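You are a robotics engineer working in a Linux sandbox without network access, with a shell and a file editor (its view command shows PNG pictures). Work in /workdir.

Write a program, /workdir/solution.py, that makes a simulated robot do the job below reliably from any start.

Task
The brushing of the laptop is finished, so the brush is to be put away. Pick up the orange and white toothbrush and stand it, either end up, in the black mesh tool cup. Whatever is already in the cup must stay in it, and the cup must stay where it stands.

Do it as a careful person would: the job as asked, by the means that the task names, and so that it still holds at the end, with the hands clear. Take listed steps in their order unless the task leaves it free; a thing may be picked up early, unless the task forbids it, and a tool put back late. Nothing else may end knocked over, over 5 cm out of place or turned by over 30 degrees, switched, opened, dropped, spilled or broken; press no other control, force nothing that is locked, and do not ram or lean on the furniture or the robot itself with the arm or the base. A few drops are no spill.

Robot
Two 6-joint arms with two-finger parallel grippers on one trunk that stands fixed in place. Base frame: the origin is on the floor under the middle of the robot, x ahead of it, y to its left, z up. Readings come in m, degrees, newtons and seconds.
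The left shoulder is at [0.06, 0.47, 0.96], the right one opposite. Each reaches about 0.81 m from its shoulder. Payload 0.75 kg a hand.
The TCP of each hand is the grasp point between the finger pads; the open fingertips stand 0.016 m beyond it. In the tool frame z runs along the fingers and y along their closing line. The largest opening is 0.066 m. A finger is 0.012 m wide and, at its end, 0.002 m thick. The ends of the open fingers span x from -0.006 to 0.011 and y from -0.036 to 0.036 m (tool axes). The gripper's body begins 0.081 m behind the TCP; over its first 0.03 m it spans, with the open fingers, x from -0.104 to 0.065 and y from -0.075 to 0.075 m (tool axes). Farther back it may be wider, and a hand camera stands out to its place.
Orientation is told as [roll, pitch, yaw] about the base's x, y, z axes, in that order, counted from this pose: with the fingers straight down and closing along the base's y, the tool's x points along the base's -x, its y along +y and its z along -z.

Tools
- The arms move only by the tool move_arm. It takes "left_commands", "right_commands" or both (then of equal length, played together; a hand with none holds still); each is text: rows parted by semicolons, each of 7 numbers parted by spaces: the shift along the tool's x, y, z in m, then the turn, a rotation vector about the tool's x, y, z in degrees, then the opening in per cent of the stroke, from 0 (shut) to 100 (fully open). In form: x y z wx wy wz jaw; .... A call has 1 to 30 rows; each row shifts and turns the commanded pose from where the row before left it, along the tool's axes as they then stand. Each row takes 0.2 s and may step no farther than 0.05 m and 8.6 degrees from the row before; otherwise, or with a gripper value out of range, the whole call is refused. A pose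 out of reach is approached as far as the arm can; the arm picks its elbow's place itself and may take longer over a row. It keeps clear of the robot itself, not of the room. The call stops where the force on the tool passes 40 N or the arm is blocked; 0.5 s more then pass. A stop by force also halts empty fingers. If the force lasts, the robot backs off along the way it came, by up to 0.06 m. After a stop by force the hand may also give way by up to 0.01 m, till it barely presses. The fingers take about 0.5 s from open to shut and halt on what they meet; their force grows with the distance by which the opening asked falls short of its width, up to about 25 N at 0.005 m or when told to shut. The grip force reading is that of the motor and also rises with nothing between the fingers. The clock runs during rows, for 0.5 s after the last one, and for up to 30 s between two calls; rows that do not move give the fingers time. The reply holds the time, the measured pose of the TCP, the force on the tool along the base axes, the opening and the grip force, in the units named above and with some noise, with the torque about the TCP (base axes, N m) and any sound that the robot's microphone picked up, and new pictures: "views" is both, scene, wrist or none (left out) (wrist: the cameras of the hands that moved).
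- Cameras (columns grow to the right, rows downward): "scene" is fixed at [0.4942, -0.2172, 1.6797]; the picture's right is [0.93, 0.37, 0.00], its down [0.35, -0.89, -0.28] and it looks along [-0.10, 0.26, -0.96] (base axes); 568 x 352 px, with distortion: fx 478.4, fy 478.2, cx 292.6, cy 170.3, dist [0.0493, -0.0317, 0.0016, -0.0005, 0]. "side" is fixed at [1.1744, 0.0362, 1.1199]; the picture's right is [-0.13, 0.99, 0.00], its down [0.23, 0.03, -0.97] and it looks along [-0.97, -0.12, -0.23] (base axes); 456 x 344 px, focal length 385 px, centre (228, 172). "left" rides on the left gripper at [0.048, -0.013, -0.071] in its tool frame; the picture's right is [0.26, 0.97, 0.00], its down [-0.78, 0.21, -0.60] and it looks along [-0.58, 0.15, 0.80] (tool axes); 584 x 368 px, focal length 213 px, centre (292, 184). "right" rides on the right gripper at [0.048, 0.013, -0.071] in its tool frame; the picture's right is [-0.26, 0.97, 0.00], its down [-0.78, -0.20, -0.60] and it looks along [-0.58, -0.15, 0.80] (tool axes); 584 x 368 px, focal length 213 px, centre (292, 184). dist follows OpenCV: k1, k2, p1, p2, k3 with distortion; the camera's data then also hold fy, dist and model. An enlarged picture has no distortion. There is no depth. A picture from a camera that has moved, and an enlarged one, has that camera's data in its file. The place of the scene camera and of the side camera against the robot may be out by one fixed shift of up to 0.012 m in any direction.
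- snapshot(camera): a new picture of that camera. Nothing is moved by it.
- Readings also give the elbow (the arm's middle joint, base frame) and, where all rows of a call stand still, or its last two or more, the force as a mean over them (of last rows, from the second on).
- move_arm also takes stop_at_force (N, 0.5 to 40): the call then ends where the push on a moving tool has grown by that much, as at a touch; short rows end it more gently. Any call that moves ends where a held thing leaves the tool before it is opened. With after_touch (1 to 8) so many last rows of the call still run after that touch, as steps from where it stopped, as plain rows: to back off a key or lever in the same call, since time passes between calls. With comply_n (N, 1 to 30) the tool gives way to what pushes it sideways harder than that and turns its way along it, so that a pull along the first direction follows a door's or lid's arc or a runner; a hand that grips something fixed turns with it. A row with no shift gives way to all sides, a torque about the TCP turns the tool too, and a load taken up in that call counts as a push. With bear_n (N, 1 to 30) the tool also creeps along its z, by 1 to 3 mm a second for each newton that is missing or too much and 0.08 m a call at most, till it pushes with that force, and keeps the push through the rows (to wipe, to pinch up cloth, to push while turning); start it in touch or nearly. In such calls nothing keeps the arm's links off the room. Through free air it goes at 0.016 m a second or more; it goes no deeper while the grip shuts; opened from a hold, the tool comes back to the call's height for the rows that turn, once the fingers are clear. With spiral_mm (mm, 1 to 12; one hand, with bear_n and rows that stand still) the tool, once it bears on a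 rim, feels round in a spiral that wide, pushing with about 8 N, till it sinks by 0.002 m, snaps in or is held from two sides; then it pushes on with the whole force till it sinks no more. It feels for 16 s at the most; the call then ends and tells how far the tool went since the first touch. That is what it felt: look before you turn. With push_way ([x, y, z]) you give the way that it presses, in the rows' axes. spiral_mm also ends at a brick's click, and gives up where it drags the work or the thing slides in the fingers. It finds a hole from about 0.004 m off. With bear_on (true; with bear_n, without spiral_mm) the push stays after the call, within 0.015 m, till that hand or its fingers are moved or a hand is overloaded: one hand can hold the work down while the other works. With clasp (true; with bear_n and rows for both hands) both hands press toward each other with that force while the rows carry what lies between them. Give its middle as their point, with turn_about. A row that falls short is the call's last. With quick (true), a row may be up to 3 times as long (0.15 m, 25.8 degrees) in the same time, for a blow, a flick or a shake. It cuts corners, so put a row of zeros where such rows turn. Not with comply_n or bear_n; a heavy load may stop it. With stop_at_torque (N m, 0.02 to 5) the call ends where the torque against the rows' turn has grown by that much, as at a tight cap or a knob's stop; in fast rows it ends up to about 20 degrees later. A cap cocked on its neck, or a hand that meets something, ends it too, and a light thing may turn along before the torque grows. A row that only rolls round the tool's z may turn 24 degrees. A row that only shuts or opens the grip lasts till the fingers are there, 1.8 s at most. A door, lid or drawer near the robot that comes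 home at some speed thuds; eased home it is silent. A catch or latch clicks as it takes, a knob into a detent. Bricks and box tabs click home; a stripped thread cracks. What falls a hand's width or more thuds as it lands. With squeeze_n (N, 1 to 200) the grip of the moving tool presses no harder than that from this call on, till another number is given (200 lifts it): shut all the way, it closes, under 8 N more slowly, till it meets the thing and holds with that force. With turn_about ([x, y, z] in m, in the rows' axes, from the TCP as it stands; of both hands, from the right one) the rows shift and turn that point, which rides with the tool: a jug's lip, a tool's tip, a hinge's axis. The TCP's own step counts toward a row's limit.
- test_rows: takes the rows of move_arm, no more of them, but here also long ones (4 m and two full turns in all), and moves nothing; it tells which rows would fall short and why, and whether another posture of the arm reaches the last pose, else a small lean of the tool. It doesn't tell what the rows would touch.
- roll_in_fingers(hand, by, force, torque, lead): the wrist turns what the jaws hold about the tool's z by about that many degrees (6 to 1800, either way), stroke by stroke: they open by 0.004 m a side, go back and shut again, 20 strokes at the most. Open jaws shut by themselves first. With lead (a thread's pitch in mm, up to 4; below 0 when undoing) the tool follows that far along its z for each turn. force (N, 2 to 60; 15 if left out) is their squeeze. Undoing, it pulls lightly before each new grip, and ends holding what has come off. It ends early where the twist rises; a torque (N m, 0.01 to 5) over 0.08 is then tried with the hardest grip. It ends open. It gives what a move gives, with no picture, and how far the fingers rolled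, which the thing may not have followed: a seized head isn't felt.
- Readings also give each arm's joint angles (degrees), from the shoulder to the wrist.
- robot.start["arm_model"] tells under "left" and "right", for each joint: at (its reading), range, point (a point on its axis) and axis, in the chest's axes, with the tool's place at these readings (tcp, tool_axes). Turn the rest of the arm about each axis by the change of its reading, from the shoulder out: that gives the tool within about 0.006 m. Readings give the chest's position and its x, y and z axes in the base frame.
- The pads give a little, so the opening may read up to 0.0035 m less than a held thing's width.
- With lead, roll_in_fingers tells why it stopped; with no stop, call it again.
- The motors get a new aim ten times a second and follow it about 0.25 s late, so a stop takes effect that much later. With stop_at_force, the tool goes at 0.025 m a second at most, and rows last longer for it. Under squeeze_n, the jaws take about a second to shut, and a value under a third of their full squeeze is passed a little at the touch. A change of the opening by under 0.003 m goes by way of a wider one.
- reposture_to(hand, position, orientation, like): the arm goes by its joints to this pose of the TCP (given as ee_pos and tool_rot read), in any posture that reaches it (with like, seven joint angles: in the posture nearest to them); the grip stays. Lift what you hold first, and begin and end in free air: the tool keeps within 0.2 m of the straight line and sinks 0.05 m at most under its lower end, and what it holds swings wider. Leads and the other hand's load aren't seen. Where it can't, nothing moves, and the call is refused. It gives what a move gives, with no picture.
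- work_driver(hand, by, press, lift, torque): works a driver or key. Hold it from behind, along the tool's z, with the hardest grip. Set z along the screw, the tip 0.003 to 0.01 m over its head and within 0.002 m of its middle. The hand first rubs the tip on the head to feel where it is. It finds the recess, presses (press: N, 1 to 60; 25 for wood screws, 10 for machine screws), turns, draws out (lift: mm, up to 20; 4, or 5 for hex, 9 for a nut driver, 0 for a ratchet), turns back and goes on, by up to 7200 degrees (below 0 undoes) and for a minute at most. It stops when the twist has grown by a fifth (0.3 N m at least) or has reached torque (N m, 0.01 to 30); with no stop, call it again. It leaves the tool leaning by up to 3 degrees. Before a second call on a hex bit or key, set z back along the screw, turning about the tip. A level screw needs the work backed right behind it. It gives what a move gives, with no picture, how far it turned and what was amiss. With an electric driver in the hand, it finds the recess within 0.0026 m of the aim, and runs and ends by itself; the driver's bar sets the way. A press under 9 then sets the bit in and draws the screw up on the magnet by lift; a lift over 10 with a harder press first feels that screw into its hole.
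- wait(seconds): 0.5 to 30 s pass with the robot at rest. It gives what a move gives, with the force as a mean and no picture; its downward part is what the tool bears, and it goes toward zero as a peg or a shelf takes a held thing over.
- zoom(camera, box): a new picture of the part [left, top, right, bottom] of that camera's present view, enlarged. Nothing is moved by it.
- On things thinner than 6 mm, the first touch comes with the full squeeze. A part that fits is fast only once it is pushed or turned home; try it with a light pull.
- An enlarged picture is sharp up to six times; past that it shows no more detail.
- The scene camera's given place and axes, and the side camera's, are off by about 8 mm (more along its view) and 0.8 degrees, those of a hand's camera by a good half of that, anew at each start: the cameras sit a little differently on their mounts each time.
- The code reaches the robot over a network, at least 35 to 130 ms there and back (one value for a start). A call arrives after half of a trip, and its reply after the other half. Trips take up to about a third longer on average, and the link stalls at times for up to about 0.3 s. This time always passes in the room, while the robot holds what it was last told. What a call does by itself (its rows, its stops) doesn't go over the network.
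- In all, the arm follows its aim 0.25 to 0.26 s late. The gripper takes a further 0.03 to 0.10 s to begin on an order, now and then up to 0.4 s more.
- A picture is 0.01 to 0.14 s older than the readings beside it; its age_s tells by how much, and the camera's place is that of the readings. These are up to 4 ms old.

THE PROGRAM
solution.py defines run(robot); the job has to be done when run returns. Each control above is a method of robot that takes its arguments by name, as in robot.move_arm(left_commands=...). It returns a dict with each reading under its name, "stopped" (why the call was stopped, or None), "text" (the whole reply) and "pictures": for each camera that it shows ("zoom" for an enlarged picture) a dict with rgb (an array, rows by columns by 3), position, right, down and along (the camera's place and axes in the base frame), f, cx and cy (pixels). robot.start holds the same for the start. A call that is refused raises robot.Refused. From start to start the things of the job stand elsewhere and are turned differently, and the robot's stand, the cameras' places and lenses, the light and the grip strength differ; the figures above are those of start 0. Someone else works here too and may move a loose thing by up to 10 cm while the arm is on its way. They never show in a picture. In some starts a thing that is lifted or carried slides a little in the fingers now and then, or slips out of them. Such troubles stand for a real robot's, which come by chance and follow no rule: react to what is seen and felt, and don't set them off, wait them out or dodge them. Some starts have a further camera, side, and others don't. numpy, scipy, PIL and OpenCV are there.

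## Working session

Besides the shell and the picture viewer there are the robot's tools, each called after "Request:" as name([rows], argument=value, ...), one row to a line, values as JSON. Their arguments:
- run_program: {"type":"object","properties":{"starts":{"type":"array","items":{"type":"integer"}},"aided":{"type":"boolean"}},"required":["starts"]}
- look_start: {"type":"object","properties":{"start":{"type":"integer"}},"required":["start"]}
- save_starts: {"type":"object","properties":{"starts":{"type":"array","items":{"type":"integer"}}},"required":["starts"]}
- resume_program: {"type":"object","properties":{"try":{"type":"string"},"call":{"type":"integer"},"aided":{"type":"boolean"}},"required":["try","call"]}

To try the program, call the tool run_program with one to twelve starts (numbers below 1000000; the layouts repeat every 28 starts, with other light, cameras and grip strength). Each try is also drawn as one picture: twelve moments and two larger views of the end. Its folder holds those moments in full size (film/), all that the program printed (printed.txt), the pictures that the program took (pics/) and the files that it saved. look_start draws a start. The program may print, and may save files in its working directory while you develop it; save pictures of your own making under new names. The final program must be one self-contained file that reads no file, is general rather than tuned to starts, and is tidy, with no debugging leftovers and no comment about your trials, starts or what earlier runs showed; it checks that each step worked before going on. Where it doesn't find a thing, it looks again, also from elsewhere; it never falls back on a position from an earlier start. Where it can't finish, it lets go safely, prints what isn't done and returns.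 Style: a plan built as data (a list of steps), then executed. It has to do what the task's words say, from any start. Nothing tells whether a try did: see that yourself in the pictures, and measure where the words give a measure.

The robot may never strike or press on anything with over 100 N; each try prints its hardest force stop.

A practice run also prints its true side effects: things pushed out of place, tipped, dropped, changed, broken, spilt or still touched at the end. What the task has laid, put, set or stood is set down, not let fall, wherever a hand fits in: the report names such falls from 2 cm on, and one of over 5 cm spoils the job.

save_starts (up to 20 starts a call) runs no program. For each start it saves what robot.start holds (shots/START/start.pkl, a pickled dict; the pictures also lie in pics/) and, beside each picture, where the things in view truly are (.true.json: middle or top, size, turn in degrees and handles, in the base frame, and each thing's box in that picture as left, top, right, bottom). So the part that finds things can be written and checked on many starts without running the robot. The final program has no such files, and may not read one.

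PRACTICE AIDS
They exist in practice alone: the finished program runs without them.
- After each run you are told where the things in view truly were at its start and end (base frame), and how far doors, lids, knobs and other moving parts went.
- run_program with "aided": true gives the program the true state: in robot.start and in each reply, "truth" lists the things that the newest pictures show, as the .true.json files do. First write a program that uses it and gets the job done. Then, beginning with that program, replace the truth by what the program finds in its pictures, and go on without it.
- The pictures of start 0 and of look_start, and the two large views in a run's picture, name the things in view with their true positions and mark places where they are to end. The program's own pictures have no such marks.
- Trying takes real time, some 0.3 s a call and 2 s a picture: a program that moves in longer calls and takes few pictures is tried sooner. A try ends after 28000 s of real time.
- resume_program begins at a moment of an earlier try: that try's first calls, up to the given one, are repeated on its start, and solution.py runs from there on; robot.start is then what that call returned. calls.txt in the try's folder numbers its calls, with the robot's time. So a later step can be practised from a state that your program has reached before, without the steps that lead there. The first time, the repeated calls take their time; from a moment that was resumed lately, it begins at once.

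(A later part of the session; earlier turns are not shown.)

```bash
cd /workdir; ls; ls runs; wc -l dev/main.py; cat dev/hook.py; sed -n 1,420p dev/main.py
```

```text
dev
pics
runs
shots
solution.py
start0
003_start0
004_start0
005_start0
005_start1
006_start10
006_start11
006_start12
006_start13
006_start2
006_start3
006_start4
006_start5
006_start6
006_start7
006_start8
006_start9
007_start12
007_start2
964 dev/main.py


_run = run
def run(robot):
    import pickle
    log = []
    class Spy:
        start = robot.start
        Refused = robot.Refused
        def __getattr__(self, name):
            def f(**kw):
                try: r = getattr(robot, name)(**kw)
                except robot.Refused as e:
                    log.append((name, kw, str(e))); raise
                log.append((name, kw, r)); return r
            return f
    try: _run(Spy())
    finally: pickle.dump((robot.start, log), open('log.pkl', 'wb'))
"""Stand the orange and white toothbrush in the black mesh tool cup.

The brush is pinched near one end with the fingers slanting along it, turned long end
down, aimed at a free part of the cup with the scene camera and lowered until it rests.
The steps are listed in PLAN at the end of the file. Lengths are in m, angles in degrees.
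"""
from collections import namedtuple

import cv2
import numpy as np
from scipy.spatial.transform import Rotation

UP = np.array([0.0, 0.0, 1.0])
FINGERS_DOWN = np.diag([-1.0, 1.0, -1.0])

# The work place.
TABLE = 0.77
WORK_AREA, WORK_RADIUS = np.array([0.6, 0.0, TABLE]), 0.36
CLUTTER_HEIGHT = 0.025
CUP_RADIUS, CUP_HEIGHT = 0.044, 0.101
STICK_RADIUS = 0.007

# The brush, as stations along it from the handle's end to the head.
BRUSH_LENGTH, HANDLE_LENGTH, BRUSH_REST = 0.19, 0.105, 0.007
STATIONS = np.arange(0.005, 0.186, 0.005)
BEND = np.interp(STATIONS, [0.1, 0.12, 0.135, 0.157, 0.163], [0, -0.0045, -0.0075, -0.008, -0.001])
HALF_WIDTH = np.interp(STATIONS, [0, 0.015, 0.1, 0.13, 0.157, 0.163],
                       [0.004, 0.006, 0.006, 0.0035, 0.003, 0.007])

# The gripper, in its tool frame.
STROKE = 0.066
PINCH = np.array([0.004, 0.0, 0.009])
FINGER_OUTLINE = np.array([[0.0098, 0.0115, 0], [0.0073, 0, 0.016], [-0.0023, 0, 0.016], [-0.0052, 0, 0]])
LONGEST_REACH = 0.598

# How the job is done.
GRIP_FROM_END = 0.045
LOOKS_AT_BRUSH = (0.13, 0.07, 0.04)     # distances back along the fingers
HOVER = CUP_HEIGHT + 0.06               # height of the brush's tip on arrival
LOOKS_AT_TIP = (CUP_HEIGHT + 0.03, CUP_HEIGHT - 0.015)
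ENTRY_OFFSET, LEAN = 0.013, 13.0
CREEP_STEP = 0.003
MOST_SETBACKS = 8

Pose = namedtuple('Pose', 'p R')
Grip = namedtuple('Grip', 'arm station head_down slant roll jaw')
Step = namedtuple('Step', 'name action retry')


class Setback(Exception):
    """A step's check failed."""


# ---------------------------------------------------------------- geometry

def norm(v):
    return np.linalg.norm(v, axis=-1)


def unit(v):
    return v / np.maximum(norm(v), 1e-9)[..., None]


def dot(a, b):
    return (a * b).sum(-1)


def heading(angle):
    a = np.radians(angle)
    return np.stack([np.cos(a), np.sin(a), 0 * a], -1)


def level(xy):
    return np.concatenate([xy[..., :2], 0 * xy[..., :1]], -1)


def turn(axis, angle):
    return Rotation.from_rotvec(axis * np.asarray(angle)[..., None], degrees=True).as_matrix()


def angle_between(Ra, Rb):
    return np.degrees(np.arccos(np.clip(((Ra * Rb).sum((-1, -2)) - 1) / 2, -1, 1)))


def frame(z, toward):
    """Axes with the given z, and x as near to `toward` as can be."""
    y = unit(np.cross(z, toward))
    return np.stack([np.cross(y, z), y, z], -1)


def placed(pose, points):
    """Tool points in the base frame, for one pose or many."""
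    return pose.p[..., None, :] + points @ np.swapaxes(pose.R, -1, -2)


def segment_distance(points, a, b):
    t = np.clip(dot(points - a, b - a) / dot(b - a, b - a), 0, 1)
    return norm(points - a - t[..., None] * (b - a))


def prism_distance(outside, above):
    """Signed distance to an upright prism, from those to its side and its top."""
    return np.hypot(np.maximum(outside, 0), np.maximum(above, 0)) + np.minimum(np.maximum(outside, above), 0)


def ramp(value, zero, one):
    return np.clip((value - zero) / (one - zero), 0, 1)


def span(half, step):
    return np.arange(-round(half / step), round(half / step) + 1) * step


def grid(*axes):
    return np.stack(np.meshgrid(*axes, indexing='ij'), -1).reshape(-1, len(axes)).astype(float)


def search(score, seeds, steps):
    """The best of the seeds, refined in shrinking steps, and its score."""
    values = np.concatenate([score(part) for part in np.array_split(seeds, len(seeds) // 4000 + 1)])
    best = seeds[values.argmax()]
    for shrink in (0.5, 0.5, 0.25, 0.25):
        near = best + shrink * grid(*[(-step, 0, step) for step in steps])
        values = score(near)
        best = near[values.argmax()]
    return best, values.max()


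def spine(middle, axis, face):
    """The brush's centre line; its axis points to the head, its bristles along `face`."""
    along = (STATIONS - BRUSH_LENGTH / 2)[:, None] * axis[..., None, :]
    return middle[..., None, :] + along + BEND[:, None] * face[..., None, :]


def lying(brush):
    """Centre line of a brush on the table, given as x, y, yaw and roll."""
    axis, roll = heading(brush[..., 2]), np.radians(brush[..., 3:])
    face = np.cross(UP, axis) * np.cos(roll) - UP * np.abs(np.sin(roll))
    return spine(level(brush) + (TABLE + BRUSH_REST) * UP, axis, face)


def upright(tip, top, facing, head_down):
    """Centre line of a brush whose lower end is at `tip` and that passes through `top`."""
    axis = unit(top - tip)
    middle = tip + axis * BRUSH_LENGTH / 2
    return spine(middle, -axis if head_down else axis, frame(axis, heading(facing))[..., 0])


def hand_points(jaw, side):
    """Points on the surface of a gripper and its camera; the first four are the fingertips."""
    gap, both = STROKE * jaw / 200, (-1, 1)
    fingers = [(x, s * (gap + thickness), z)
               for z, back, front, thickness in ((0.016, -0.003, 0.008, 0.002), (0, -0.006, 0.011, 0.012),
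                                                 (-0.015, -0.014, 0.018, 0.019), (-0.03, -0.022, 0.026, 0.026),
                                                 (-0.05, -0.031, 0.033, 0.031))
               for s in both for x in (back, front)]
    body = [(s * (0.032 - 0.15 * abs(y)), y, z)
            for y in np.linspace(-0.077, 0.077, 9) for s in (-1, 0, 1) for z in (-0.07, -0.097)]
    camera = [(x, side * y, z) for x, z in ((0.06, -0.075), (0.047, -0.063)) for y in (0.003, 0.023)]
    motor = [(x, y, z) for x, z in ((-0.065, -0.08), (-0.1, -0.079), (-0.118, -0.1), (-0.075, -0.128))
             for y in (-0.028, 0, 0.028)]
    wrist = [(0.03 * a, 0.03 * b, z) for z in (-0.13, -0.17, -0.21) for a in both for b in both]
    return np.array(fingers + body + camera + motor + wrist)


# ---------------------------------------------------------------- seeing

class View:
    """A picture with its camera, and maps (0 to 1) of its colours against the table's wood."""

    def __init__(self, picture, spot, shift=0.0):
        self.picture = picture
        self.eye = np.array(picture['position'], float) + shift
        self.axes = np.array([picture['right'], picture['down'], picture['along']], float)
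        rgb = cv2.GaussianBlur(picture['rgb'].astype(np.float32), (0, 0), 0.7) + 8
        around = self.sample(rgb, level(spot) + grid(span(0.12, 0.004), span(0.12, 0.004), [TABLE]))
        around = around[around[:, 0] > 0] if around.any() else rgb.reshape(-1, 3)
        wood = np.median(around[around[:, 0] >= np.percentile(around[:, 0], 60)], axis=0)
        r, g, b = np.moveaxis(rgb / wood, -1, 0)
        warm, lit = (r - b) / (r + b), ramp(r, 0.35, 0.55)
        grey = ramp(warm, -0.03, -0.08)
        self.light = np.log(r + g)
        self.dark = ramp(g, 0.75, 0.3)
        self.table = ramp(g, 0.55, 0.7) * (1 - grey) * ramp(warm, 0.25, 0.15)
        self.orange = ramp(warm, 0.27, 0.42) * lit * ramp(g / r, 0.4, 0.5)
        self.pale = grey * ramp(rgb[..., 2] / wood[0], 0.33, 0.48)
        self.vivid = np.maximum(ramp(g / r, 0.5, 0.4) * lit, ramp(g / r, 1.4, 1.8))

    def pixels(self, points):
        camera = self.picture
        d = (points - self.eye) @ self.axes.T
        depth = np.maximum(d[..., 2], 1e-3)
        x, y = d[..., 0] / depth, d[..., 1] / depth
        if 'dist' in camera:
            k1, k2, p1, p2, k3 = camera['dist']
            r2 = np.minimum(x * x + y * y, 1)
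            gain = 1 + r2 * (k1 + r2 * (k2 + r2 * k3))
            x, y = (x * gain + 2 * p1 * x * y + p2 * (r2 + 2 * x * x),
                    y * gain + 2 * p2 * x * y + p1 * (r2 + 2 * y * y))
        return np.stack([camera['cx'] + camera['f'] * x, camera['cy'] + camera.get('fy', camera['f']) * y], -1)

    def scale(self, points):
        """Pixels to the metre at these points."""
        return self.picture['f'] / np.maximum((points - self.eye) @ self.axes[2], 1e-3)

    @staticmethod
    def at(image, pixels):
        flat = pixels.astype(np.float32).reshape(-1, 2)
        rows = np.pad(flat, ((0, -len(flat) % 1024), (0, 0))).reshape(-1, 1024, 2)
        values = cv2.remap(image.astype(np.float32), rows, None, cv2.INTER_LINEAR)
        return values.reshape(-1, *image.shape[2:])[:len(flat)].reshape(pixels.shape[:-1] + image.shape[2:])

    def sample(self, image, points):
        return self.at(image, self.pixels(points))

    def paint(self, image, a, b, width, value):
        ends = [tuple(self.pixels(p).astype(int).tolist()) for p in (a, b)]
        cv2.line(image, *ends, value, int(np.clip(width * self.scale(b), 1, 500)))

    def ignore(self, sticks):
        for foot, top in sticks:
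            self.paint(self.pale, foot, top, 0.016, 0)
        return self


def brush_match(view, lines, weight=np.ones(len(STATIONS))):
    """How well each centre line has the brush's colours on it, and none beside or beyond it."""
    u, scale = view.pixels(lines), view.scale(lines)[..., None]
    along = unit(u[:, -1] - u[:, 0])[:, None]
    across, width = along[..., ::-1] * [1, -1] * scale, HALF_WIDTH[:, None]
    colours = np.dstack([view.orange, view.pale])
    wanted, unwanted = np.where(STATIONS[:, None] < HANDLE_LENGTH, [1, 0.6], [0.7, 1]), np.array([1, 0.8])
    inside = sum(view.at(colours, u + across * width * k) for k in (-0.6, 0, 0.6)) / 3
    beside = sum(view.at(colours, u + across * (width + 0.003) * k) for k in (-1, 1)) / 2
    match = (dot(inside, wanted) - beside @ unwanted) @ weight
    for end, way in ((0, -1), (-1, 1)):
        beyond = u[:, [end]] + way * along * scale[:, [end]] * np.array([[0.007], [0.009], [0.012]])
        match -= (view.at(colours, beyond) @ unwanted).sum(-1) * weight[end]
    return match / weight.sum()


def brush_cover(view, lines):
    """Like brush_match, but for foreshortened brushes: it grows with the length that matches."""
    u = view.pixels(lines[:, [0, -1]])
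    length = norm(u[:, 1] - u[:, 0]) / view.scale(lines[:, 0])
    return (brush_match(view, lines) - 0.25) * (length + 0.005) * 10


def find_lying_brush(view, centre, radius):
    """The brush on the table as (x, y, yaw, roll), and its match."""
    side = span(radius, 0.002)
    spots = level(centre) + grid(side, side, [TABLE + BRUSH_REST])
    mask = (view.sample(view.orange, spots) > 0.3).reshape(len(side), -1).astype(np.uint8)
    _, labels, stats, _ = cv2.connectedComponentsWithStats(cv2.dilate(mask, np.ones((3, 3))))
    found = [(None, 0.0)]
    for label in 1 + np.argsort(-stats[1:, cv2.CC_STAT_AREA])[:6]:
        blob = spots[labels.ravel() == label, :2]
        if len(blob) < 60:
            break
        way = np.linalg.svd(blob - blob.mean(0), full_matrices=False)[2][0]
        along, across, yaw, flip, roll = grid(span(0.07, 0.005), span(0.003, 0.003), span(4, 4),
                                              [0, 180], [0, 90, 180]).T
        yaw += np.degrees(np.arctan2(way[1], way[0]))
        shift = along[:, None] * heading(yaw) + across[:, None] * heading(yaw + 90)
        seeds = np.c_[blob.mean(0) + shift[:, :2], yaw + flip, roll]
        found.append(search(lambda x: brush_match(view, lying(x)), seeds, [0.003, 0.003, 2, 60]))
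    return max(found, key=lambda f: f[1])


def track_lying_brush(view, brush, pivot, radius):
    """Find a known brush again from a hand, which may be pitched a little about `pivot`."""
    along, across = heading(brush[2]), heading(brush[2] + 90)

    def moved(x):
        shift = x[..., :1] * along + x[..., 1:2] * across
        return brush + np.concatenate([shift[..., :2], x[..., 2:3], 0 * x[..., :1]], -1)

    def score(x):
        lines = pivot + (lying(moved(x)) - pivot) @ turn(across, x[:, 3])
        return brush_match(view, lines, distance.min() / distance) - 0.0004 * x[:, 3] ** 2

    distance = norm(lying(brush) - view.eye)
    best, match = search(score, grid(span(radius, 0.005), span(radius, 0.003), span(9, 3), span(4, 4)),
                         [0.005, 0.002, 2, 3])
    return moved(best), match


def find_held_brush(view, pinch, tip, head_down):
    """Where the pinch and the lower tip of a hanging brush are seen, and the match."""
    def ends(x):
        top = pinch + level(x[..., 2:4])
        return top + unit(tip + level(x) - top) * norm(tip - pinch), top

    def lines(x):
        return upright(*ends(x), x[:, 4], head_down)

    seeds = grid(span(0.055, 0.005), span(0.055, 0.005), span(0.015, 0.005), span(0.015, 0.005), [0, 90, 180, 270])
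    best, _ = search(lambda x: brush_cover(view, lines(x)) - 300 * dot(x[:, 2:4], x[:, 2:4]),
                     seeds, [0.004, 0.004, 0.004, 0.004, 60])
    seen_tip, seen_pinch = ends(best)
    return seen_pinch, seen_tip, brush_match(view, lines(best[None]))[0]


def match_standing_brush(view, cup):
    """How well the picture shows a brush that stands on the cup's floor and leans in its mouth."""
    seeds = grid(span(0.036, 0.009), span(0.036, 0.009), np.arange(0, 360, 5), [0.026, 0.037], [0, 90, 180, 270])
    found = []
    for head_down in (False, True):
        def lines(x):
            foot = level(x) * np.minimum(1, 0.038 / (norm(x[:, :2]) + 1e-9))[:, None]
            mouth = heading(x[:, 2]) * np.minimum(x[:, 3:4], 0.04) + CUP_HEIGHT * UP
            return upright(cup + foot, cup + mouth, x[:, 4], head_down)
        best, _ = search(lambda x: brush_cover(view, lines(x)), seeds, [0.006, 0.006, 4, 0.006, 60])
        line = lines(best[None])
        found.append(brush_match(view, line)[0] * (view.sample(view.orange, line).mean() > 0.05))
    return max(found)


def find_cup(view, centre, radius):
    """The middle of the cup's foot, from its dark rim and base against the table, and the match."""
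    ring = heading(np.arange(0.0, 360, 10))

    def score(xy):
        circles = level(xy)[:, None, None] + (TABLE + np.array([0.003, CUP_HEIGHT - 0.002]))[:, None, None] * UP
        inner = view.sample(view.dark, circles + (CUP_RADIUS - 0.002) * ring)
        return 2 * (inner * view.sample(view.table, circles + (CUP_RADIUS + 0.003) * ring)).mean((1, 2))

    xy, match = search(score, centre[:2] + grid(span(radius, 0.003), span(radius, 0.003)), [0.002, 0.002])
    return level(xy) + TABLE * UP, match


def find_contents(view, cup):
    """The tools that lean in the cup, each as its foot and its top."""
    shown = np.maximum(view.pale, view.vivid)
    at_rim, across = grid(np.arange(0, 360, 4), np.arange(120, 241, 6)).T
    feet = cup + 0.035 * heading(at_rim + across)
    rises = cup + 0.037 * heading(at_rim) + CUP_HEIGHT * UP - feet
    handles = feet[:, None] + np.linspace(0.55, 1.05, 12)[:, None] * rises[:, None]
    sticks = []
    for _ in range(4):
        match = view.sample(cv2.GaussianBlur(shown, (0, 0), 0.003 * view.scale(cup)), handles).mean(-1)
        if match.max() < 0.25:
            break
        foot, rise = feet[match.argmax()], rises[match.argmax()]
        lengths = np.arange(1, 1.35, 0.02)
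        length = lengths[view.sample(shown, foot + lengths[:, None] * rise) > 0.3].max(initial=1)
        sticks.append((foot, foot + (length + 0.07) * rise))
        view.paint(shown, *sticks[-1], 0.022, 0)
    return sticks


def find_mount_error(view, pose, opening):
    """How far a hand camera sits from its given place (tool axes), told by the fingertips."""
    outline = FINGER_OUTLINE + [0, opening / 2, 0]

    def score(shift):
        total = -300 * dot(shift, shift)
        for side in (-1, 1):
            u = view.pixels(placed(pose, outline * [1, side, 1] - shift[:, None]))
            edges = np.diff(u, axis=1)[:, :, None]
            on = u[:, :-1, None] + edges * np.linspace(0.05, 0.95, 8)[:, None]
            out = unit(edges)[..., ::-1] * [-1.5, 1.5] * side
            contrast = view.at(view.light, on + out) - view.at(view.light, on - out)
            total = total + np.clip(contrast, -0.3, 1).mean((1, 2)) / 2
        return total

    return search(score, grid(*[span(0.012, 0.0012)] * 3), [0.001] * 3)


class Room:
    """What stands on the table, as the scene camera shows it."""
    CELL = 0.003

    def __init__(self):
        self.cup, self.sticks = None, []
        self.shift = np.zeros(3)        # from where the arm reads a place to where this camera sees it
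        self.free = np.ones((2, 2), np.float32)

    def map_clutter(self, view, brush):
        """Distance from each place to the nearest thing on the table but the brush and the cup."""
        side = span(WORK_RADIUS, self.CELL)
        spots = (WORK_AREA + grid(side, side, [0])).reshape(len(side), len(side), 3)
        wood = view.table.copy()
        view.paint(wood, *lying(brush)[[0, -1]], 0.03, 1)
        view.paint(wood, self.cup, self.cup + CUP_HEIGHT * UP, 2 * CUP_RADIUS + 0.014, 1)
        for foot, top in self.sticks:
            view.paint(wood, foot, top, 0.03, 1)
        bare = cv2.morphologyEx((view.sample(view.table, spots) > 0.5).astype(np.uint8), cv2.MORPH_OPEN,
                                np.ones((5, 5)))
        if bare.any():
            top = cv2.erode(cv2.fillConvexPoly(0 * bare, cv2.convexHull(cv2.findNonZero(bare)), 1), np.ones((3, 3)))
            clutter = cv2.morphologyEx(top * (view.sample(wood, spots) < 0.2), cv2.MORPH_OPEN, np.ones((3, 3)))
            self.free = self.CELL * (cv2.distanceTransform(1 - clutter, cv2.DIST_L2, 5)
                                     - cv2.distanceTransform(clutter, cv2.DIST_L2, 5))

    def gap_to_contents(self, points):
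        gaps = [segment_distance(points + self.shift, *stick) - STICK_RADIUS for stick in self.sticks]
        return np.min(gaps + [np.ones(points.shape[:-1])], axis=0)

    def gap_to_wall(self, points):
        """Room between points and the cup's thin wall, from inside or outside."""
        d = points + self.shift - self.cup
        return prism_distance(np.abs(norm(d[..., :2]) - CUP_RADIUS), d[..., 2] - CUP_HEIGHT)

    def gap(self, points):
        """Room between points and anything that stands on the table."""
        seen = points + self.shift
        cells = np.rint((seen - WORK_AREA + WORK_RADIUS)[..., :2] / self.CELL).astype(int)
        cells = np.clip(cells, 0, len(self.free) - 1)
        gap = prism_distance(self.free[cells[..., 0], cells[..., 1]], seen[..., 2] - TABLE - CLUTTER_HEIGHT)
        if self.cup is None:
            return gap
        to_cup = prism_distance(norm((seen - self.cup)[..., :2]) - CUP_RADIUS, seen[..., 2] - TABLE - CUP_HEIGHT)
        return np.minimum.reduce([gap, to_cup, self.gap_to_contents(points)])

    def in_cup(self, way, height):
        """A point over the cup's floor, where the arm reads it."""
        return self.cup - self.shift + way + height * UP

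    def free_way(self):
```

```bash
cd /workdir; sed -n 420,900p dev/main.py
```

```text
    def free_way(self):
        """The level direction in which a brush has the most room to go down and to lean."""
        ways = heading(np.arange(0.0, 360, 5))[:, None]
        heights = np.linspace(0, 0.14, 15)[:, None]
        gaps = [self.gap_to_contents(self.in_cup(ways * out, heights))
                for out in (ENTRY_OFFSET + 0.005, heights * 0.35)]
        room = np.minimum(np.concatenate(gaps, -1), 0.03)
        return ways[np.argmax(room.min(-1) + room.mean(-1) - 1e-4 * ways[:, 0, 0]), 0]


# ---------------------------------------------------------------- moving

class Arm:
    """One arm's kinematics and motions. Rows are reckoned from the measured pose."""

    def __init__(self, job, name):
        start = job.robot.start
        model, chest = start['arm_model'][name], np.array(start['chest position'])
        self.job, self.name, self.jaw = job, name, 100
        self.points, self.axes, self.at = np.array(model['point']) + chest, np.array(model['axis']), model['at']
        self.home = Pose(np.array(model['tcp']) + chest, np.array(model['tool_axes']).T)
        self.shoulder, elbow, wrist = self.points[[1, 3, 5]]
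        self.upper, self.fore, self.hand = norm(elbow - self.shoulder), norm(wrist - elbow), norm(self.home.p - wrist)
        self.side = np.sign(self.axes[0][2])
        self.raised = np.degrees(np.arccos((elbow - self.shoulder)[2] / self.upper)) - self.at[1]
        self.mount_error, self.mount_match = np.zeros(3), 0.3

    def reading(self, key):
        return self.job.readings[f'{self.name}_{key}']

    def pose(self):
        turned = Rotation.from_euler('xyz', self.reading('tool_rot'), degrees=True).as_matrix()
        return Pose(np.array(self.reading('ee_pos')), turned @ FINGERS_DOWN)

    def pinching(self):
        return self.jaw == 0 and 0.0012 < self.reading('grip_width') < 0.022

    def forward(self, joints):
        p, R = self.home
        for i in (6, 5, 4, 3, 1, 0):
            T = turn(self.axes[i], joints[:, i] - self.at[i])
            p, R = self.points[i] + (T @ (p - self.points[i])[..., None])[..., 0], T @ R
        return Pose(p, R)

    def inverse(self, pose):
        """Joint angles with the elbow up; a wrist out of reach is drawn in."""
        y, z = pose.R[..., 1], pose.R[..., 2]
        wrist = pose.p - self.hand * z - self.shoulder
        azimuth = np.degrees(np.arctan2(wrist[..., 1], wrist[..., 0]))
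        slope, d = np.arccos(wrist[..., 2] / norm(wrist)), np.minimum(norm(wrist), LONGEST_REACH)
        upper = slope - np.arccos(np.clip((self.upper ** 2 + d * d - self.fore ** 2) / (2 * self.upper * d), -1, 1))
        fore = slope + np.arccos(np.clip((self.fore ** 2 + d * d - self.upper ** 2) / (2 * self.fore * d), -1, 1))
        forearm = heading(azimuth) * np.sin(fore)[..., None] + UP * np.cos(fore)[..., None]
        hinge, bend = heading(azimuth + 90), unit(np.cross(forearm, z))
        twist = np.arctan2(dot(z, hinge), dot(z, np.cross(hinge, forearm)))
        pitch = np.arccos(np.clip(dot(forearm, z), -1, 1))
        roll = np.arctan2(dot(np.cross(bend, y), z), dot(bend, y))
        lift = np.degrees(upper) - self.raised
        return np.stack([self.side * azimuth, lift, 0 * lift, np.degrees(fore) - lift, self.side * np.degrees(twist),
                         np.degrees(pitch), self.side * np.degrees(roll)], -1)

    def ease(self, pose):
        """How far a pose is inside the arm's limits, as a length."""
        q = self.inverse(pose)
        reach = norm(pose.p - self.hand * pose.R[..., 2] - self.shoulder)
        spare = np.minimum.reduce([69 - q[..., 1], q[..., 5] - 10, 168 - abs(q[..., 4]), 165 - abs(q[..., 6])])
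        return np.minimum(LONGEST_REACH + 0.003 - reach, 0.003 * spare)

    def links(self, pose):
        """Points along the forearm and the upper arm."""
        q = self.inverse(pose)
        slope = np.radians(q[..., 1:2] + self.raised)
        elbow = self.shoulder + self.upper * (heading(self.side * q[..., 0]) * np.sin(slope) + UP * np.cos(slope))
        t = np.linspace(0, 1, 8)[:, None]
        return np.concatenate([elbow[..., None, :] + t * (end - elbow)[..., None, :]
                               for end in (pose.p - self.hand * pose.R[..., 2], self.shoulder)], -2)

    def arc(self, start, end):
        """Poses from start to end with the joints turning evenly, a row apart."""
        a, b = self.inverse(start), self.inverse(end)
        p, R = self.forward(np.linspace(a, b, 21))
        rows = 20 * max(norm(np.diff(p, axis=0)).max() / 0.025, angle_between(R[:-1], R[1:]).max() / 7)
        return self.forward(np.linspace(a, b, int(rows) + 2))

    def follow(self, path, jaws=None, **options):
        """Move along a path that begins at the measured pose; return the last reply."""
        p, R = path
        shifts = (np.diff(p, axis=0)[:, None] @ R[:-1])[:, 0]
        turns = Rotation.from_matrix(np.swapaxes(R[:-1], 1, 2) @ R[1:]).as_rotvec(degrees=True)
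        table = np.c_[shifts, turns, np.full(len(shifts), self.jaw) if jaws is None else jaws]
        rows = [' '.join(f'{value:.5f}' for value in row) for row in table]
        held = self.pinching()
        for first in range(0, len(rows), 30):
            reply = self.job.call('move_arm', **{f'{self.name}_commands': '; '.join(rows[first:first + 30])}, **options)
            if held and not self.pinching():
                raise Setback('the brush has left the fingers')
            if reply['stopped'] and jaws is None:
                raise Setback(reply['stopped'])
        return reply

    def line(self, goal, step=0.015, **options):
        p, R = self.pose()
        change = Rotation.from_matrix(R.T @ goal.R).as_rotvec(degrees=True)
        t = np.linspace(0, 1, int(max(norm(goal.p - p) / step, norm(change) / 5)) + 2)
        return self.follow(Pose(p + t[:, None] * (goal.p - p), R @ turn(change, t)), **options)

    def shift(self, by, step=0.015):
        p, R = self.pose()
        self.line(Pose(p + by, R), step)

    def settle(self, point, goal, tolerance):
        """Bring a point of the tool over its goal, against the joints' friction."""
        for _ in range(3):
            miss = level(goal - placed(self.pose(), point[None])[0])
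            if norm(miss) < tolerance:
                break
            self.shift(miss)

    def set_jaw(self, jaw):
        """Open or shut the fingers gently, with the tool at rest."""
        jaws = np.r_[np.linspace(self.jaw, jaw, 4)[1:], jaw]
        self.jaw = jaw
        for _ in range(3):
            p, R = self.pose()
            if not self.follow(Pose(np.array([p] * 5), np.array([R] * 5)), jaws)['stopped']:
                return
            jaws[:] = jaw
        raise Setback('the fingers were stopped')

    def creep(self, point, goal, beyond):
        """Lower a point of the tool till it stops sinking; return its height over the goal there."""
        stalls, here = 0, placed(self.pose(), point[None])[0]
        while stalls < 2:
            if here[2] < goal[2] - beyond:
                raise Setback('nothing was touched on the way down')
            self.shift(0.4 * level(goal - here) * (stalls == 0) - CREEP_STEP * UP)
            before, here = here, placed(self.pose(), point[None])[0]
            stalls = stalls + 1 if before[2] - here[2] < 0.4 * CREEP_STEP else 0
        return here[2] - goal[2]

    def calibrate(self, picture):
        error, match = find_mount_error(View(picture, WORK_AREA), self.pose(), self.reading('grip_width'))
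        if match > self.mount_match:
            self.mount_error, self.mount_match = error, match

    def look(self, spot):
        picture = self.job.call('snapshot', camera=self.name)['pictures'][self.name]
        if self.mount_match < 0.55:
            self.calibrate(picture)
        return View(picture, spot, self.pose().R @ self.mount_error)


# ---------------------------------------------------------------- the job

class Job:
    """What is known so far, and the actions of the plan's steps."""

    def __init__(self, robot):
        self.robot, self.readings = robot, robot.start
        self.scene = View(robot.start['pictures']['scene'], WORK_AREA)
        self.arms = [Arm(self, name) for name in ('left', 'right')]
        for arm in self.arms:
            arm.calibrate(robot.start['pictures'][arm.name])
        self.room = Room()
        self.brush = self.brush_in_scene = None     # as the arm reads it, and as the scene camera does
        self.grip = self.picked_at = None
        self.tip = self.posture = self.way = None   # the held brush's tip (tool frame), its turn and lean
        self.done = False

    def call(self, tool, **arguments):
        reply = getattr(self.robot, tool)(**arguments)
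        if 'left_ee_pos' in reply:
            self.readings = reply
        return reply

    def holding(self):
        return self.grip is not None and self.grip.arm.pinching()

    # Looking.

    def overview(self):
        return View(self.call('snapshot', camera='scene')['pictures']['scene'], WORK_AREA)

    def close_up(self, spot, radius):
        size = np.array(self.scene.picture['rgb'].shape[1::-1])
        half = np.minimum(radius * self.scene.scale(spot), size / 2 - 1)
        middle = np.clip(self.scene.pixels(spot), half, size - half)
        box = [int(edge) for edge in (*(middle - half), *(middle + half))]
        return View(self.call('zoom', camera='scene', box=box)['pictures']['zoom'], spot)

    def other_views(self):
        """Views of the table from each hand in turn, then from the scene camera again."""
        for arm in self.arms:
            outward = heading(30 * arm.side)
            R = turn(np.cross(outward, UP), 25) @ turn(UP, 30 * arm.side) @ FINGERS_DOWN
            self.travel(arm, Pose(np.array([0.43, -0.14 * arm.side, 1.02]), R))
            view = arm.look(WORK_AREA)
            self.park(arm, 0.42)
            yield view
        yield self.overview()

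    def spot_cup(self, view):
        cup, match = find_cup(view, WORK_AREA, WORK_RADIUS)
        if match > 0.3:
            view = self.close_up(cup + 0.07 * UP, 0.11)
            cup, match = find_cup(view, cup, 0.045)
        if match > 0.5:
            self.room.cup, self.room.sticks = cup, find_contents(view, cup)
        return match > 0.5

    def spot_brush(self, view):
        brush, match = find_lying_brush(view, WORK_AREA, WORK_RADIUS)
        if match < 0.1:
            return False
        middle = level(brush) + TABLE * UP
        seen, seen_match = find_lying_brush(self.close_up(middle, 0.15), middle, 0.15)
        self.brush_in_scene = seen if seen_match > 0.35 else None
        self.brush = brush if self.brush_in_scene is None else seen - np.r_[self.room.shift, 0]
        return max(match, seen_match) > 0.35

    def brush_stands(self):
        spot = self.room.cup + 0.07 * UP
        view = self.close_up(spot, 0.16).ignore(self.room.sticks)
        return match_standing_brush(view, self.room.cup) > max(0.25, find_lying_brush(view, spot, 0.2)[1])

    def check_cup(self, view):
        """Raise if the cup is seen elsewhere; tell whether it is seen in its place."""
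        cup, match = find_cup(view, self.room.cup, 0.12)
        if match > 0.4 and norm(cup - self.room.cup) > 0.008:
            raise Setback('the cup has been moved')
        return match > 0.4

    # Going from place to place.

    def travel(self, arm, goal):
        """Swing to a pose, rising at the start and the end as far as keeps the hand and brush clear."""
        body = hand_points(arm.jaw, arm.side)
        if arm.pinching():
            body = np.r_[body, np.linspace(PINCH - 0.05 * unit(self.tip - PINCH), self.tip, 12)]
        start, routes = arm.pose(), []
        for early, late in grid([0, 0.05, 0.1, 0.15, 0.2, 0.25], [0, 0.05, 0.1]):
            stops = [start] + [Pose(p + rise * UP, R) for (p, R), rise in ((start, early), (goal, late)) if rise]
            arcs = [arm.arc(a, b) for a, b in zip(stops, stops[1:] + [goal])]
            path = Pose(*[np.concatenate([arcs[0][k][:1]] + [arc[k][1:] for arc in arcs]) for k in (0, 1)])
            points = placed(path, body)
            gaps = np.minimum(self.room.gap(points), points[..., 2] - TABLE).min(-1)
            routes.append(((np.maximum(0.04 - gaps, 0) ** 2).sum() + 0.002 * (early + late), path))
        arm.follow(min(routes, key=lambda route: route[0])[1])

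    def park(self, arm, out=0.33):
        goal = Pose(np.array([0.28, -out * arm.side, 1.08]), FINGERS_DOWN)
        p, R = arm.pose()
        if p[2] < TABLE + 0.2:
            arm.shift(-0.09 * R[:, 2] + 0.025 * UP, 0.01)
        if norm(p - goal.p) > 0.04:
            self.travel(arm, goal)

    def pull_out(self):
        """Raise a hanging brush straight up, out of the cup and over its contents."""
        tip = placed(self.grip.arm.pose(), self.tip[None])[0]
        if norm(level(tip - self.room.in_cup(0, 0))) < 0.08 and 0 < TABLE + HOVER - tip[2] and self.posture is not None:
            self.grip.arm.shift((TABLE + HOVER + 0.02 - tip[2]) * UP, 0.01)

    def lay_back(self):
        arm, (p, R) = self.grip.arm, self.picked_at
        self.pull_out()
        self.travel(arm, Pose(p + 0.07 * UP, R))
        arm.line(Pose(p + 0.02 * UP, R), 0.008)
        arm.creep(np.zeros(3), p, 0.02)
        arm.set_jaw(self.grip.jaw)

    # Choosing poses.

    def grip_poses(self, station, head_down, slant, roll, jaw):
        """Poses that pinch the lying brush at a station, with the lower fingertip on the table."""
        line = lying(self.brush)
        along = unit(level(line[station + 2] - line[station - 2]) + level(line[-1] - line[0]) * 0.1)
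        along = along if head_down else -along
        down = turn(along, roll) @ -UP
        slant = np.radians(slant)[..., None]
        R = frame(along * np.sin(slant) + down * np.cos(slant), down)
        p = line[station] - R @ PINCH
        lowest = placed(Pose(p, R), hand_points(jaw, 1)[:4])[..., 2].min(-1)
        return Pose(p + (TABLE - lowest)[..., None] * UP, R)

    def choose_grip(self):
        slant, roll = grid(np.arange(30, 56, 5), span(40, 5)).T
        options = []
        for arm in self.arms:
            for head_down in (True, False):
                for from_end in (0.03, 0.04, 0.045, 0.055, 0.065)[not head_down:]:
                    at = from_end if head_down else BRUSH_LENGTH - from_end
                    station = int(np.abs(STATIONS - at).argmin())
                    for jaw in (55, 40):
                        p, R = self.grip_poses(station, head_down, slant, roll, jaw)
                        stages = [Pose(p - back * R[..., 2], R) for back in (0, 0.02) + LOOKS_AT_BRUSH]
                        points = [placed(stage, hand_points(jaw, arm.side)) for stage in stages]
                        margin = np.min([arm.ease(stage) for stage in stages]
                                        + [self.room.gap(part).min(-1) for part in points]
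                                        + [points[0][:, 16:, 2].min(-1) - TABLE], axis=0)
                        merit = (np.minimum(margin, 0.015) + 0.1 * np.minimum(margin, 0.03) + 0.0003 * jaw
                                 - 0.000016 * roll ** 2 - 0.0001 * abs(slant - 45) - 0.15 * abs(from_end - GRIP_FROM_END))
                        best = np.argmax(merit - (margin < 0))
                        options.append((margin[best] > -0.002, merit[best],
                                        Grip(arm, station, head_down, slant[best], roll[best], jaw)))
        possible, _, self.grip = max(options, key=lambda option: option[:2])
        if not possible:
            raise Setback('no hand can get at the brush')

    def hanging(self, axes, spins):
        """Turns of the tool that hang the brush along these upward axes, spun about them."""
        in_tool = frame(unit(PINCH - self.tip), np.array([0.0, 0.0, 1.0]))
        return frame(axes, heading(spins)) @ in_tool.T

    def tip_at(self, place, R):
        return Pose(place - R @ self.tip, R)

    def margin(self, pose):
        """The least of the room that the hand, the hanging brush and the joints have at a pose."""
        arm = self.grip.arm
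        shaft = placed(pose, np.linspace(self.tip, PINCH, 15))
        return np.minimum.reduce([arm.ease(pose), self.room.gap(placed(pose, hand_points(15, arm.side))).min(-1),
                                  self.room.gap_to_wall(shaft).min(-1), self.room.gap_to_contents(shaft).min(-1)])

    def sight(self, pose):
        """How clear of the hand and arm the scene camera's view of the brush's lower half is."""
        arm, eye = self.grip.arm, self.scene.eye - self.room.shift
        hand, links = placed(pose, hand_points(15, arm.side)), arm.links(pose)
        gaps = []
        for part in (self.tip, 0.7 * self.tip + 0.3 * PINCH):
            spot = placed(pose, part[None])
            gaps += [segment_distance(hand, spot, eye).min(-1) - 0.014,
                     segment_distance(links, spot, eye).min(-1) - 0.05]
        return np.min(gaps, axis=0)

    def choose_posture(self):
        """Choose the tool's turn for entering the cup; return a place from which the tip can be seen."""
        self.way = self.room.free_way()
        final = unit(UP + np.tan(np.radians(LEAN)) * self.way)
        x, y, spins = grid(span(0.36, 0.12), span(0.36, 0.12), np.arange(0, 360, 10)).T
        axes = unit(final + np.c_[x, y, 0 * x])
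        R = self.hanging(axes, spins)
        entry = [self.tip_at(self.room.in_cup(ENTRY_OFFSET * self.way, h), R) for h in (HOVER,) + LOOKS_AT_TIP]
        margin = np.min([self.margin(pose) for pose in entry], axis=0)
        merit = np.minimum(margin, 0.012) * 3 + 0.1 * margin - 0.04 * norm(axes - final) - (margin < 0.002)
        near = np.argsort(-merit)[:200]
        R, merit, options = R[near], merit[near], []
        for aside in grid(span(0.12, 0.06), span(0.12, 0.06), [0]):
            place = self.room.in_cup(ENTRY_OFFSET * self.way + aside, HOVER)
            pose = self.tip_at(place, R)
            total = (merit + np.minimum(self.sight(pose), 0.021) - 0.015 * aside.any() - 0.03 * norm(aside)
                     - (self.margin(pose) < 0.002))
            options.append((total.max(), R[total.argmax()], place))
        total, self.posture, place = max(options, key=lambda option: option[0])
        if total < -0.5:
            raise Setback('the brush cannot be turned upright in this grip')
        return place

    def sight_tip(self):
        """Correct the tip's place in the hand from the scene camera; tell whether it was seen."""
        pose = self.grip.arm.pose()
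        pinch, tip = placed(pose, np.array([PINCH, self.tip])) + self.room.shift
        view = self.close_up((tip + pinch + self.room.cup + CUP_HEIGHT * UP) / 3, 0.14).ignore(self.room.sticks)
        self.check_cup(view)
        if self.sight(pose) < -0.005:
            return False
        seen_pinch, seen_tip, match = find_held_brush(view, pinch, tip, self.grip.head_down)
        if match < 0.35:
            return False
        self.room.shift = self.room.shift + seen_pinch - pinch
        self.tip = PINCH + pose.R.T @ (seen_tip - seen_pinch)
        return self.sight(pose) > 0

    def bring_tip(self, place, R, step):
        arm = self.grip.arm
        arm.line(self.tip_at(place, R), step)
        arm.settle(self.tip, place, 0.004)

    # The steps.

    def clear_view(self):
        if self.holding():
            self.lay_back()
        for arm in self.arms:
            self.park(arm)

    def survey(self):
        view = self.overview()
        if not (self.spot_cup(view) or any(map(self.spot_cup, self.other_views()))):
            raise Setback('the cup is not to be seen')
        if self.picked_at is not None and self.brush_stands():
            self.done = True
            return
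        if not (self.spot_brush(view) or any(map(self.spot_brush, self.other_views()))):
            raise Setback('the brush is not to be seen')
        self.room.map_clutter(view, self.brush + np.r_[self.room.shift, 0])

    def approach(self):
        self.choose_grip()
        arm, (p, R) = self.grip.arm, self.grip_poses(*self.grip[1:])
        arm.jaw = self.grip.jaw
        self.travel(arm, Pose(p - LOOKS_AT_BRUSH[0] * R[:, 2], R))

    def centre(self):
        arm = self.grip.arm
        for number, back in enumerate(LOOKS_AT_BRUSH):
            p, R = self.grip_poses(*self.grip[1:])
            if number:
                arm.line(Pose(p - back * R[:, 2], R), 0.01)
            self.brush, match = track_lying_brush(arm.look(p), self.brush, arm.pose().p, 0.02 if number else 0.04)
            if match < 0.35:
                raise Setback('the brush is no longer where it was')
            if self.brush_in_scene is not None:
                self.room.shift = (lying(self.brush_in_scene) - lying(self.brush))[self.grip.station]
            if number == 0:
                self.check_cup(self.close_up(self.room.cup + 0.05 * UP, 0.18))
            if norm(self.room.shift) > 0.045:
                self.room.shift = np.zeros(3)
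                raise Setback('the brush has been moved')

    def pinch(self):
        arm, (p, R) = self.grip.arm, self.grip_poses(*self.grip[1:])
        arm.line(Pose(p + 0.022 * UP, R), 0.008)
        arm.settle(PINCH, p + R @ PINCH, 0.003)
        if arm.creep(PINCH, p + R @ PINCH, 0.025) > 0.015:
            raise Setback('the fingers met something above the table')
        if abs(self.grip.roll) > 5:
            arm.set_jaw(28)
            arm.creep(PINCH, p + R @ PINCH, 0.03)
        arm.shift(-0.003 * R[:, 2] + 0.005 * UP)
        arm.set_jaw(0)
        if not arm.pinching():
            raise Setback('the fingers have shut on nothing')
        self.picked_at, line = arm.pose(), lying(self.brush)
        held = line[norm(level(line - placed(self.picked_at, PINCH[None]))).argmin()]
        rest = line[-1 if self.grip.head_down else 0] - held
        self.tip, self.posture = PINCH + self.picked_at.R.T @ (rest + 0.005 * unit(rest)), None

    def lift(self):
        self.grip.arm.shift(0.06 * UP, 0.012)

    def refind_cup(self):
        """With the brush in hand, draw aside and look at the cup and its contents again."""
        arm = self.grip.arm
        self.pull_out()
        p, R = arm.pose()
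        for aside in (0, 0.08, 0.16):
            if aside:
                self.travel(arm, Pose(level(p + aside * unit(arm.shoulder - p)) + (TABLE + 0.32) * UP, R))
                if self.spot_cup(self.overview()):
                    return
            elif self.posture is None:
                return
        raise Setback('the cup is not to be seen')

    def carry(self):
        arm = self.grip.arm
        for _ in range(4):
            place = self.choose_posture()
            self.travel(arm, self.tip_at(place, self.posture))
            if self.sight_tip() and angle_between(arm.pose().R, self.posture) < 5:
                pose = self.tip_at(self.room.in_cup(ENTRY_OFFSET * self.way, LOOKS_AT_TIP[-1]), self.posture)
                if self.margin(pose) > 0.004:
                    return
        raise Setback('the tip of the brush is not to be seen')

    def enter(self):
        arm = self.grip.arm
        for height in (HOVER,) + LOOKS_AT_TIP:
            place = self.room.in_cup(ENTRY_OFFSET * self.way, height)
            if height == HOVER:
                arm.shift(level(place - placed(arm.pose(), self.tip[None])[0]))
                continue
            for _ in range(3):
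                self.bring_tip(place, self.posture, 0.008)
                seen = self.sight_tip()
                place = self.room.in_cup(ENTRY_OFFSET * self.way, height)
                miss = norm(level(placed(arm.pose(), self.tip[None])[0] - place))
                if not seen or miss < 0.007 or height < CUP_HEIGHT:
                    break
            if miss > 0.02:
```

```bash
cd /workdir; sed -n 900,970p dev/main.py; ls runs/007_start2 runs/007_start2/pics; cat runs/007_start2/printed.txt; cat runs/007_start2/calls.txt | cut -c1-160
```

```text
            if miss > 0.02:
                raise Setback('the tip is not over the free part of the cup')

    def set_down(self):
        arm = self.grip.arm
        lean, spins = grid([LEAN - 6, LEAN, LEAN + 4], np.arange(0, 360, 5)).T
        R = self.hanging(unit(UP + np.tan(np.radians(lean))[:, None] * self.way), spins)
        foot = self.room.in_cup(0, 0.003)
        margin = np.minimum(self.margin(self.tip_at(foot + 0.01 * UP, R)), 0.015)
        merit = margin - 0.0002 * angle_between(R, self.posture) - 0.0008 * abs(lean - LEAN)
        self.posture = R[merit.argmax()]
        self.bring_tip(foot + 0.03 * UP, self.posture, 0.008)
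        if arm.creep(self.tip, foot, 0.035) > 0.035:
            raise Setback('the brush has caught on something above the floor of the cup')

    def release(self):
        self.grip.arm.shift(0.004 * UP)
        self.grip.arm.set_jaw(50)
        self.park(self.grip.arm)

    def confirm(self):
        self.done = self.brush_stands()
        if not self.done:
            raise Setback('the brush is not seen to stand in the cup')


# Each step checks its own outcome. If that fails with the brush still in hand, the plan goes on
# from the step named last; otherwise it begins anew.
PLAN = [
    Step('clear the view', Job.clear_view, 'clear the view'),
    Step('find the cup and the brush', Job.survey, 'clear the view'),
    Step('reach for the brush', Job.approach, 'clear the view'),
    Step('centre the fingers on it', Job.centre, 'clear the view'),
    Step('pinch it', Job.pinch, 'clear the view'),
    Step('lift it', Job.lift, 'clear the view'),
    Step('look at the cup again', Job.refind_cup, 'clear the view'),
    Step('turn the brush upright', Job.carry, 'look at the cup again'),
    Step('guide its tip into the cup', Job.enter, 'look at the cup again'),
    Step('set it on the floor of the cup', Job.set_down, 'look at the cup again'),
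    Step('let go and draw back', Job.release, 'clear the view'),
    Step('see that it stands', Job.confirm, 'clear the view'),
]


def run(robot):
    job, names = Job(robot), [step.name for step in PLAN]
    index, setbacks = 0, []
    while not job.done and len(setbacks) < MOST_SETBACKS:
        step = PLAN[index]
        try:
            step.action(job)
            index += 1
        except (Setback, robot.Refused) as trouble:
            print(f'Could not {step.name}: {trouble}.')
            setbacks.append(step.name)
            regrip = not job.holding() or setbacks.count(step.name) % 3 == 0
            index = 0 if regrip else names.index(step.retry)
    if job.done:
        print('The toothbrush stands in the cup.')
        return
    try:
        job.clear_view()
    except (Setback, robot.Refused) as trouble:
        print(f'Could not put the brush down and draw back: {trouble}.')
    print('Not done: the toothbrush was not seen to stand in the cup.')
runs/007_start2:
calls.txt
film
film.png
log.pkl
pics
printed.txt
solution.py

runs/007_start2/pics:
000_left.json
000_left.png
000_right.json
000_right.png
000_scene.json
000_scene.png
000_side.json
000_side.png
003_scene.json
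003_scene.png
004_zoom.json
004_zoom.png
005_zoom.json
005_zoom.png
008_left.json
008_left.png
009_zoom.json
009_zoom.png
011_left.json
011_left.png
013_left.json
013_left.png
041_zoom.json
041_zoom.png
045_zoom.json
045_zoom.png
047_zoom.json
047_zoom.png
050_zoom.json
050_zoom.png
053_scene.json
053_scene.png
054_zoom.json
054_zoom.png
056_zoom.json
056_zoom.png
060_zoom.json
060_zoom.png
062_zoom.json
062_zoom.png
082_zoom.json
082_zoom.png
Could not guide its tip into the cup: the tip is not over the free part of the cup.
The toothbrush stands in the cup.
1 3.1 s move_arm
2 4.9 s move_arm
3 5.0 s snapshot
4 5.5 s zoom
5 5.7 s zoom
6 10.1 s move_arm
7 10.2 s snapshot
8 10.4 s zoom
9 12.4 s move_arm
10 12.6 s snapshot
11 14.0 s move_arm
12 14.1 s snapshot
13 15.6 s move_arm
14 16.5 s move_arm
15 17.4 s move_arm
16 18.2 s move_arm
17 19.0 s move_arm
18 20.0 s move_arm
19 20.8 s move_arm
20 21.6 s move_arm
21 22.5 s move_arm
22 23.3 s move_arm
23 24.1 s move_arm
24 24.9 s move_arm
25 25.7 s move_arm
26 26.5 s move_arm
27 28.1 s move_arm
28 29.0 s move_arm
29 29.9 s move_arm
30 30.7 s move_arm
31 32.5 s move_arm
32 34.3 s move_arm
33 41.3 s move_arm
34 42.6 s move_arm
35 42.7 s zoom
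36 44.6 s move_arm
37 47.6 s move_arm
38 47.7 s zoom
39 50.0 s move_arm
40 50.1 s zoom
41 52.8 s move_arm
42 52.9 s zoom
43 54.9 s move_arm
44 56.4 s move_arm
45 56.5 s snapshot
46 57.1 s zoom
47 59.1 s move_arm
48 59.2 s zoom
49 60.9 s move_arm
50 62.5 s move_arm
51 62.7 s zoom
52 65.6 s move_arm
53 65.8 s zoom
54 68.4 s move_arm
55 69.2 s move_arm
56 70.0 s move_arm
57 70.8 s move_arm
58 71.7 s move_arm
59 72.6 s move_arm
60 73.4 s move_arm
61 74.2 s move_arm
62 75.0 s move_arm
63 75.8 s move_arm
64 76.7 s move_arm
65 78.3 s move_arm
66 81.1 s move_arm
67 87.8 s move_arm
68 89.0 s move_arm
69 89.1 s zoom
```

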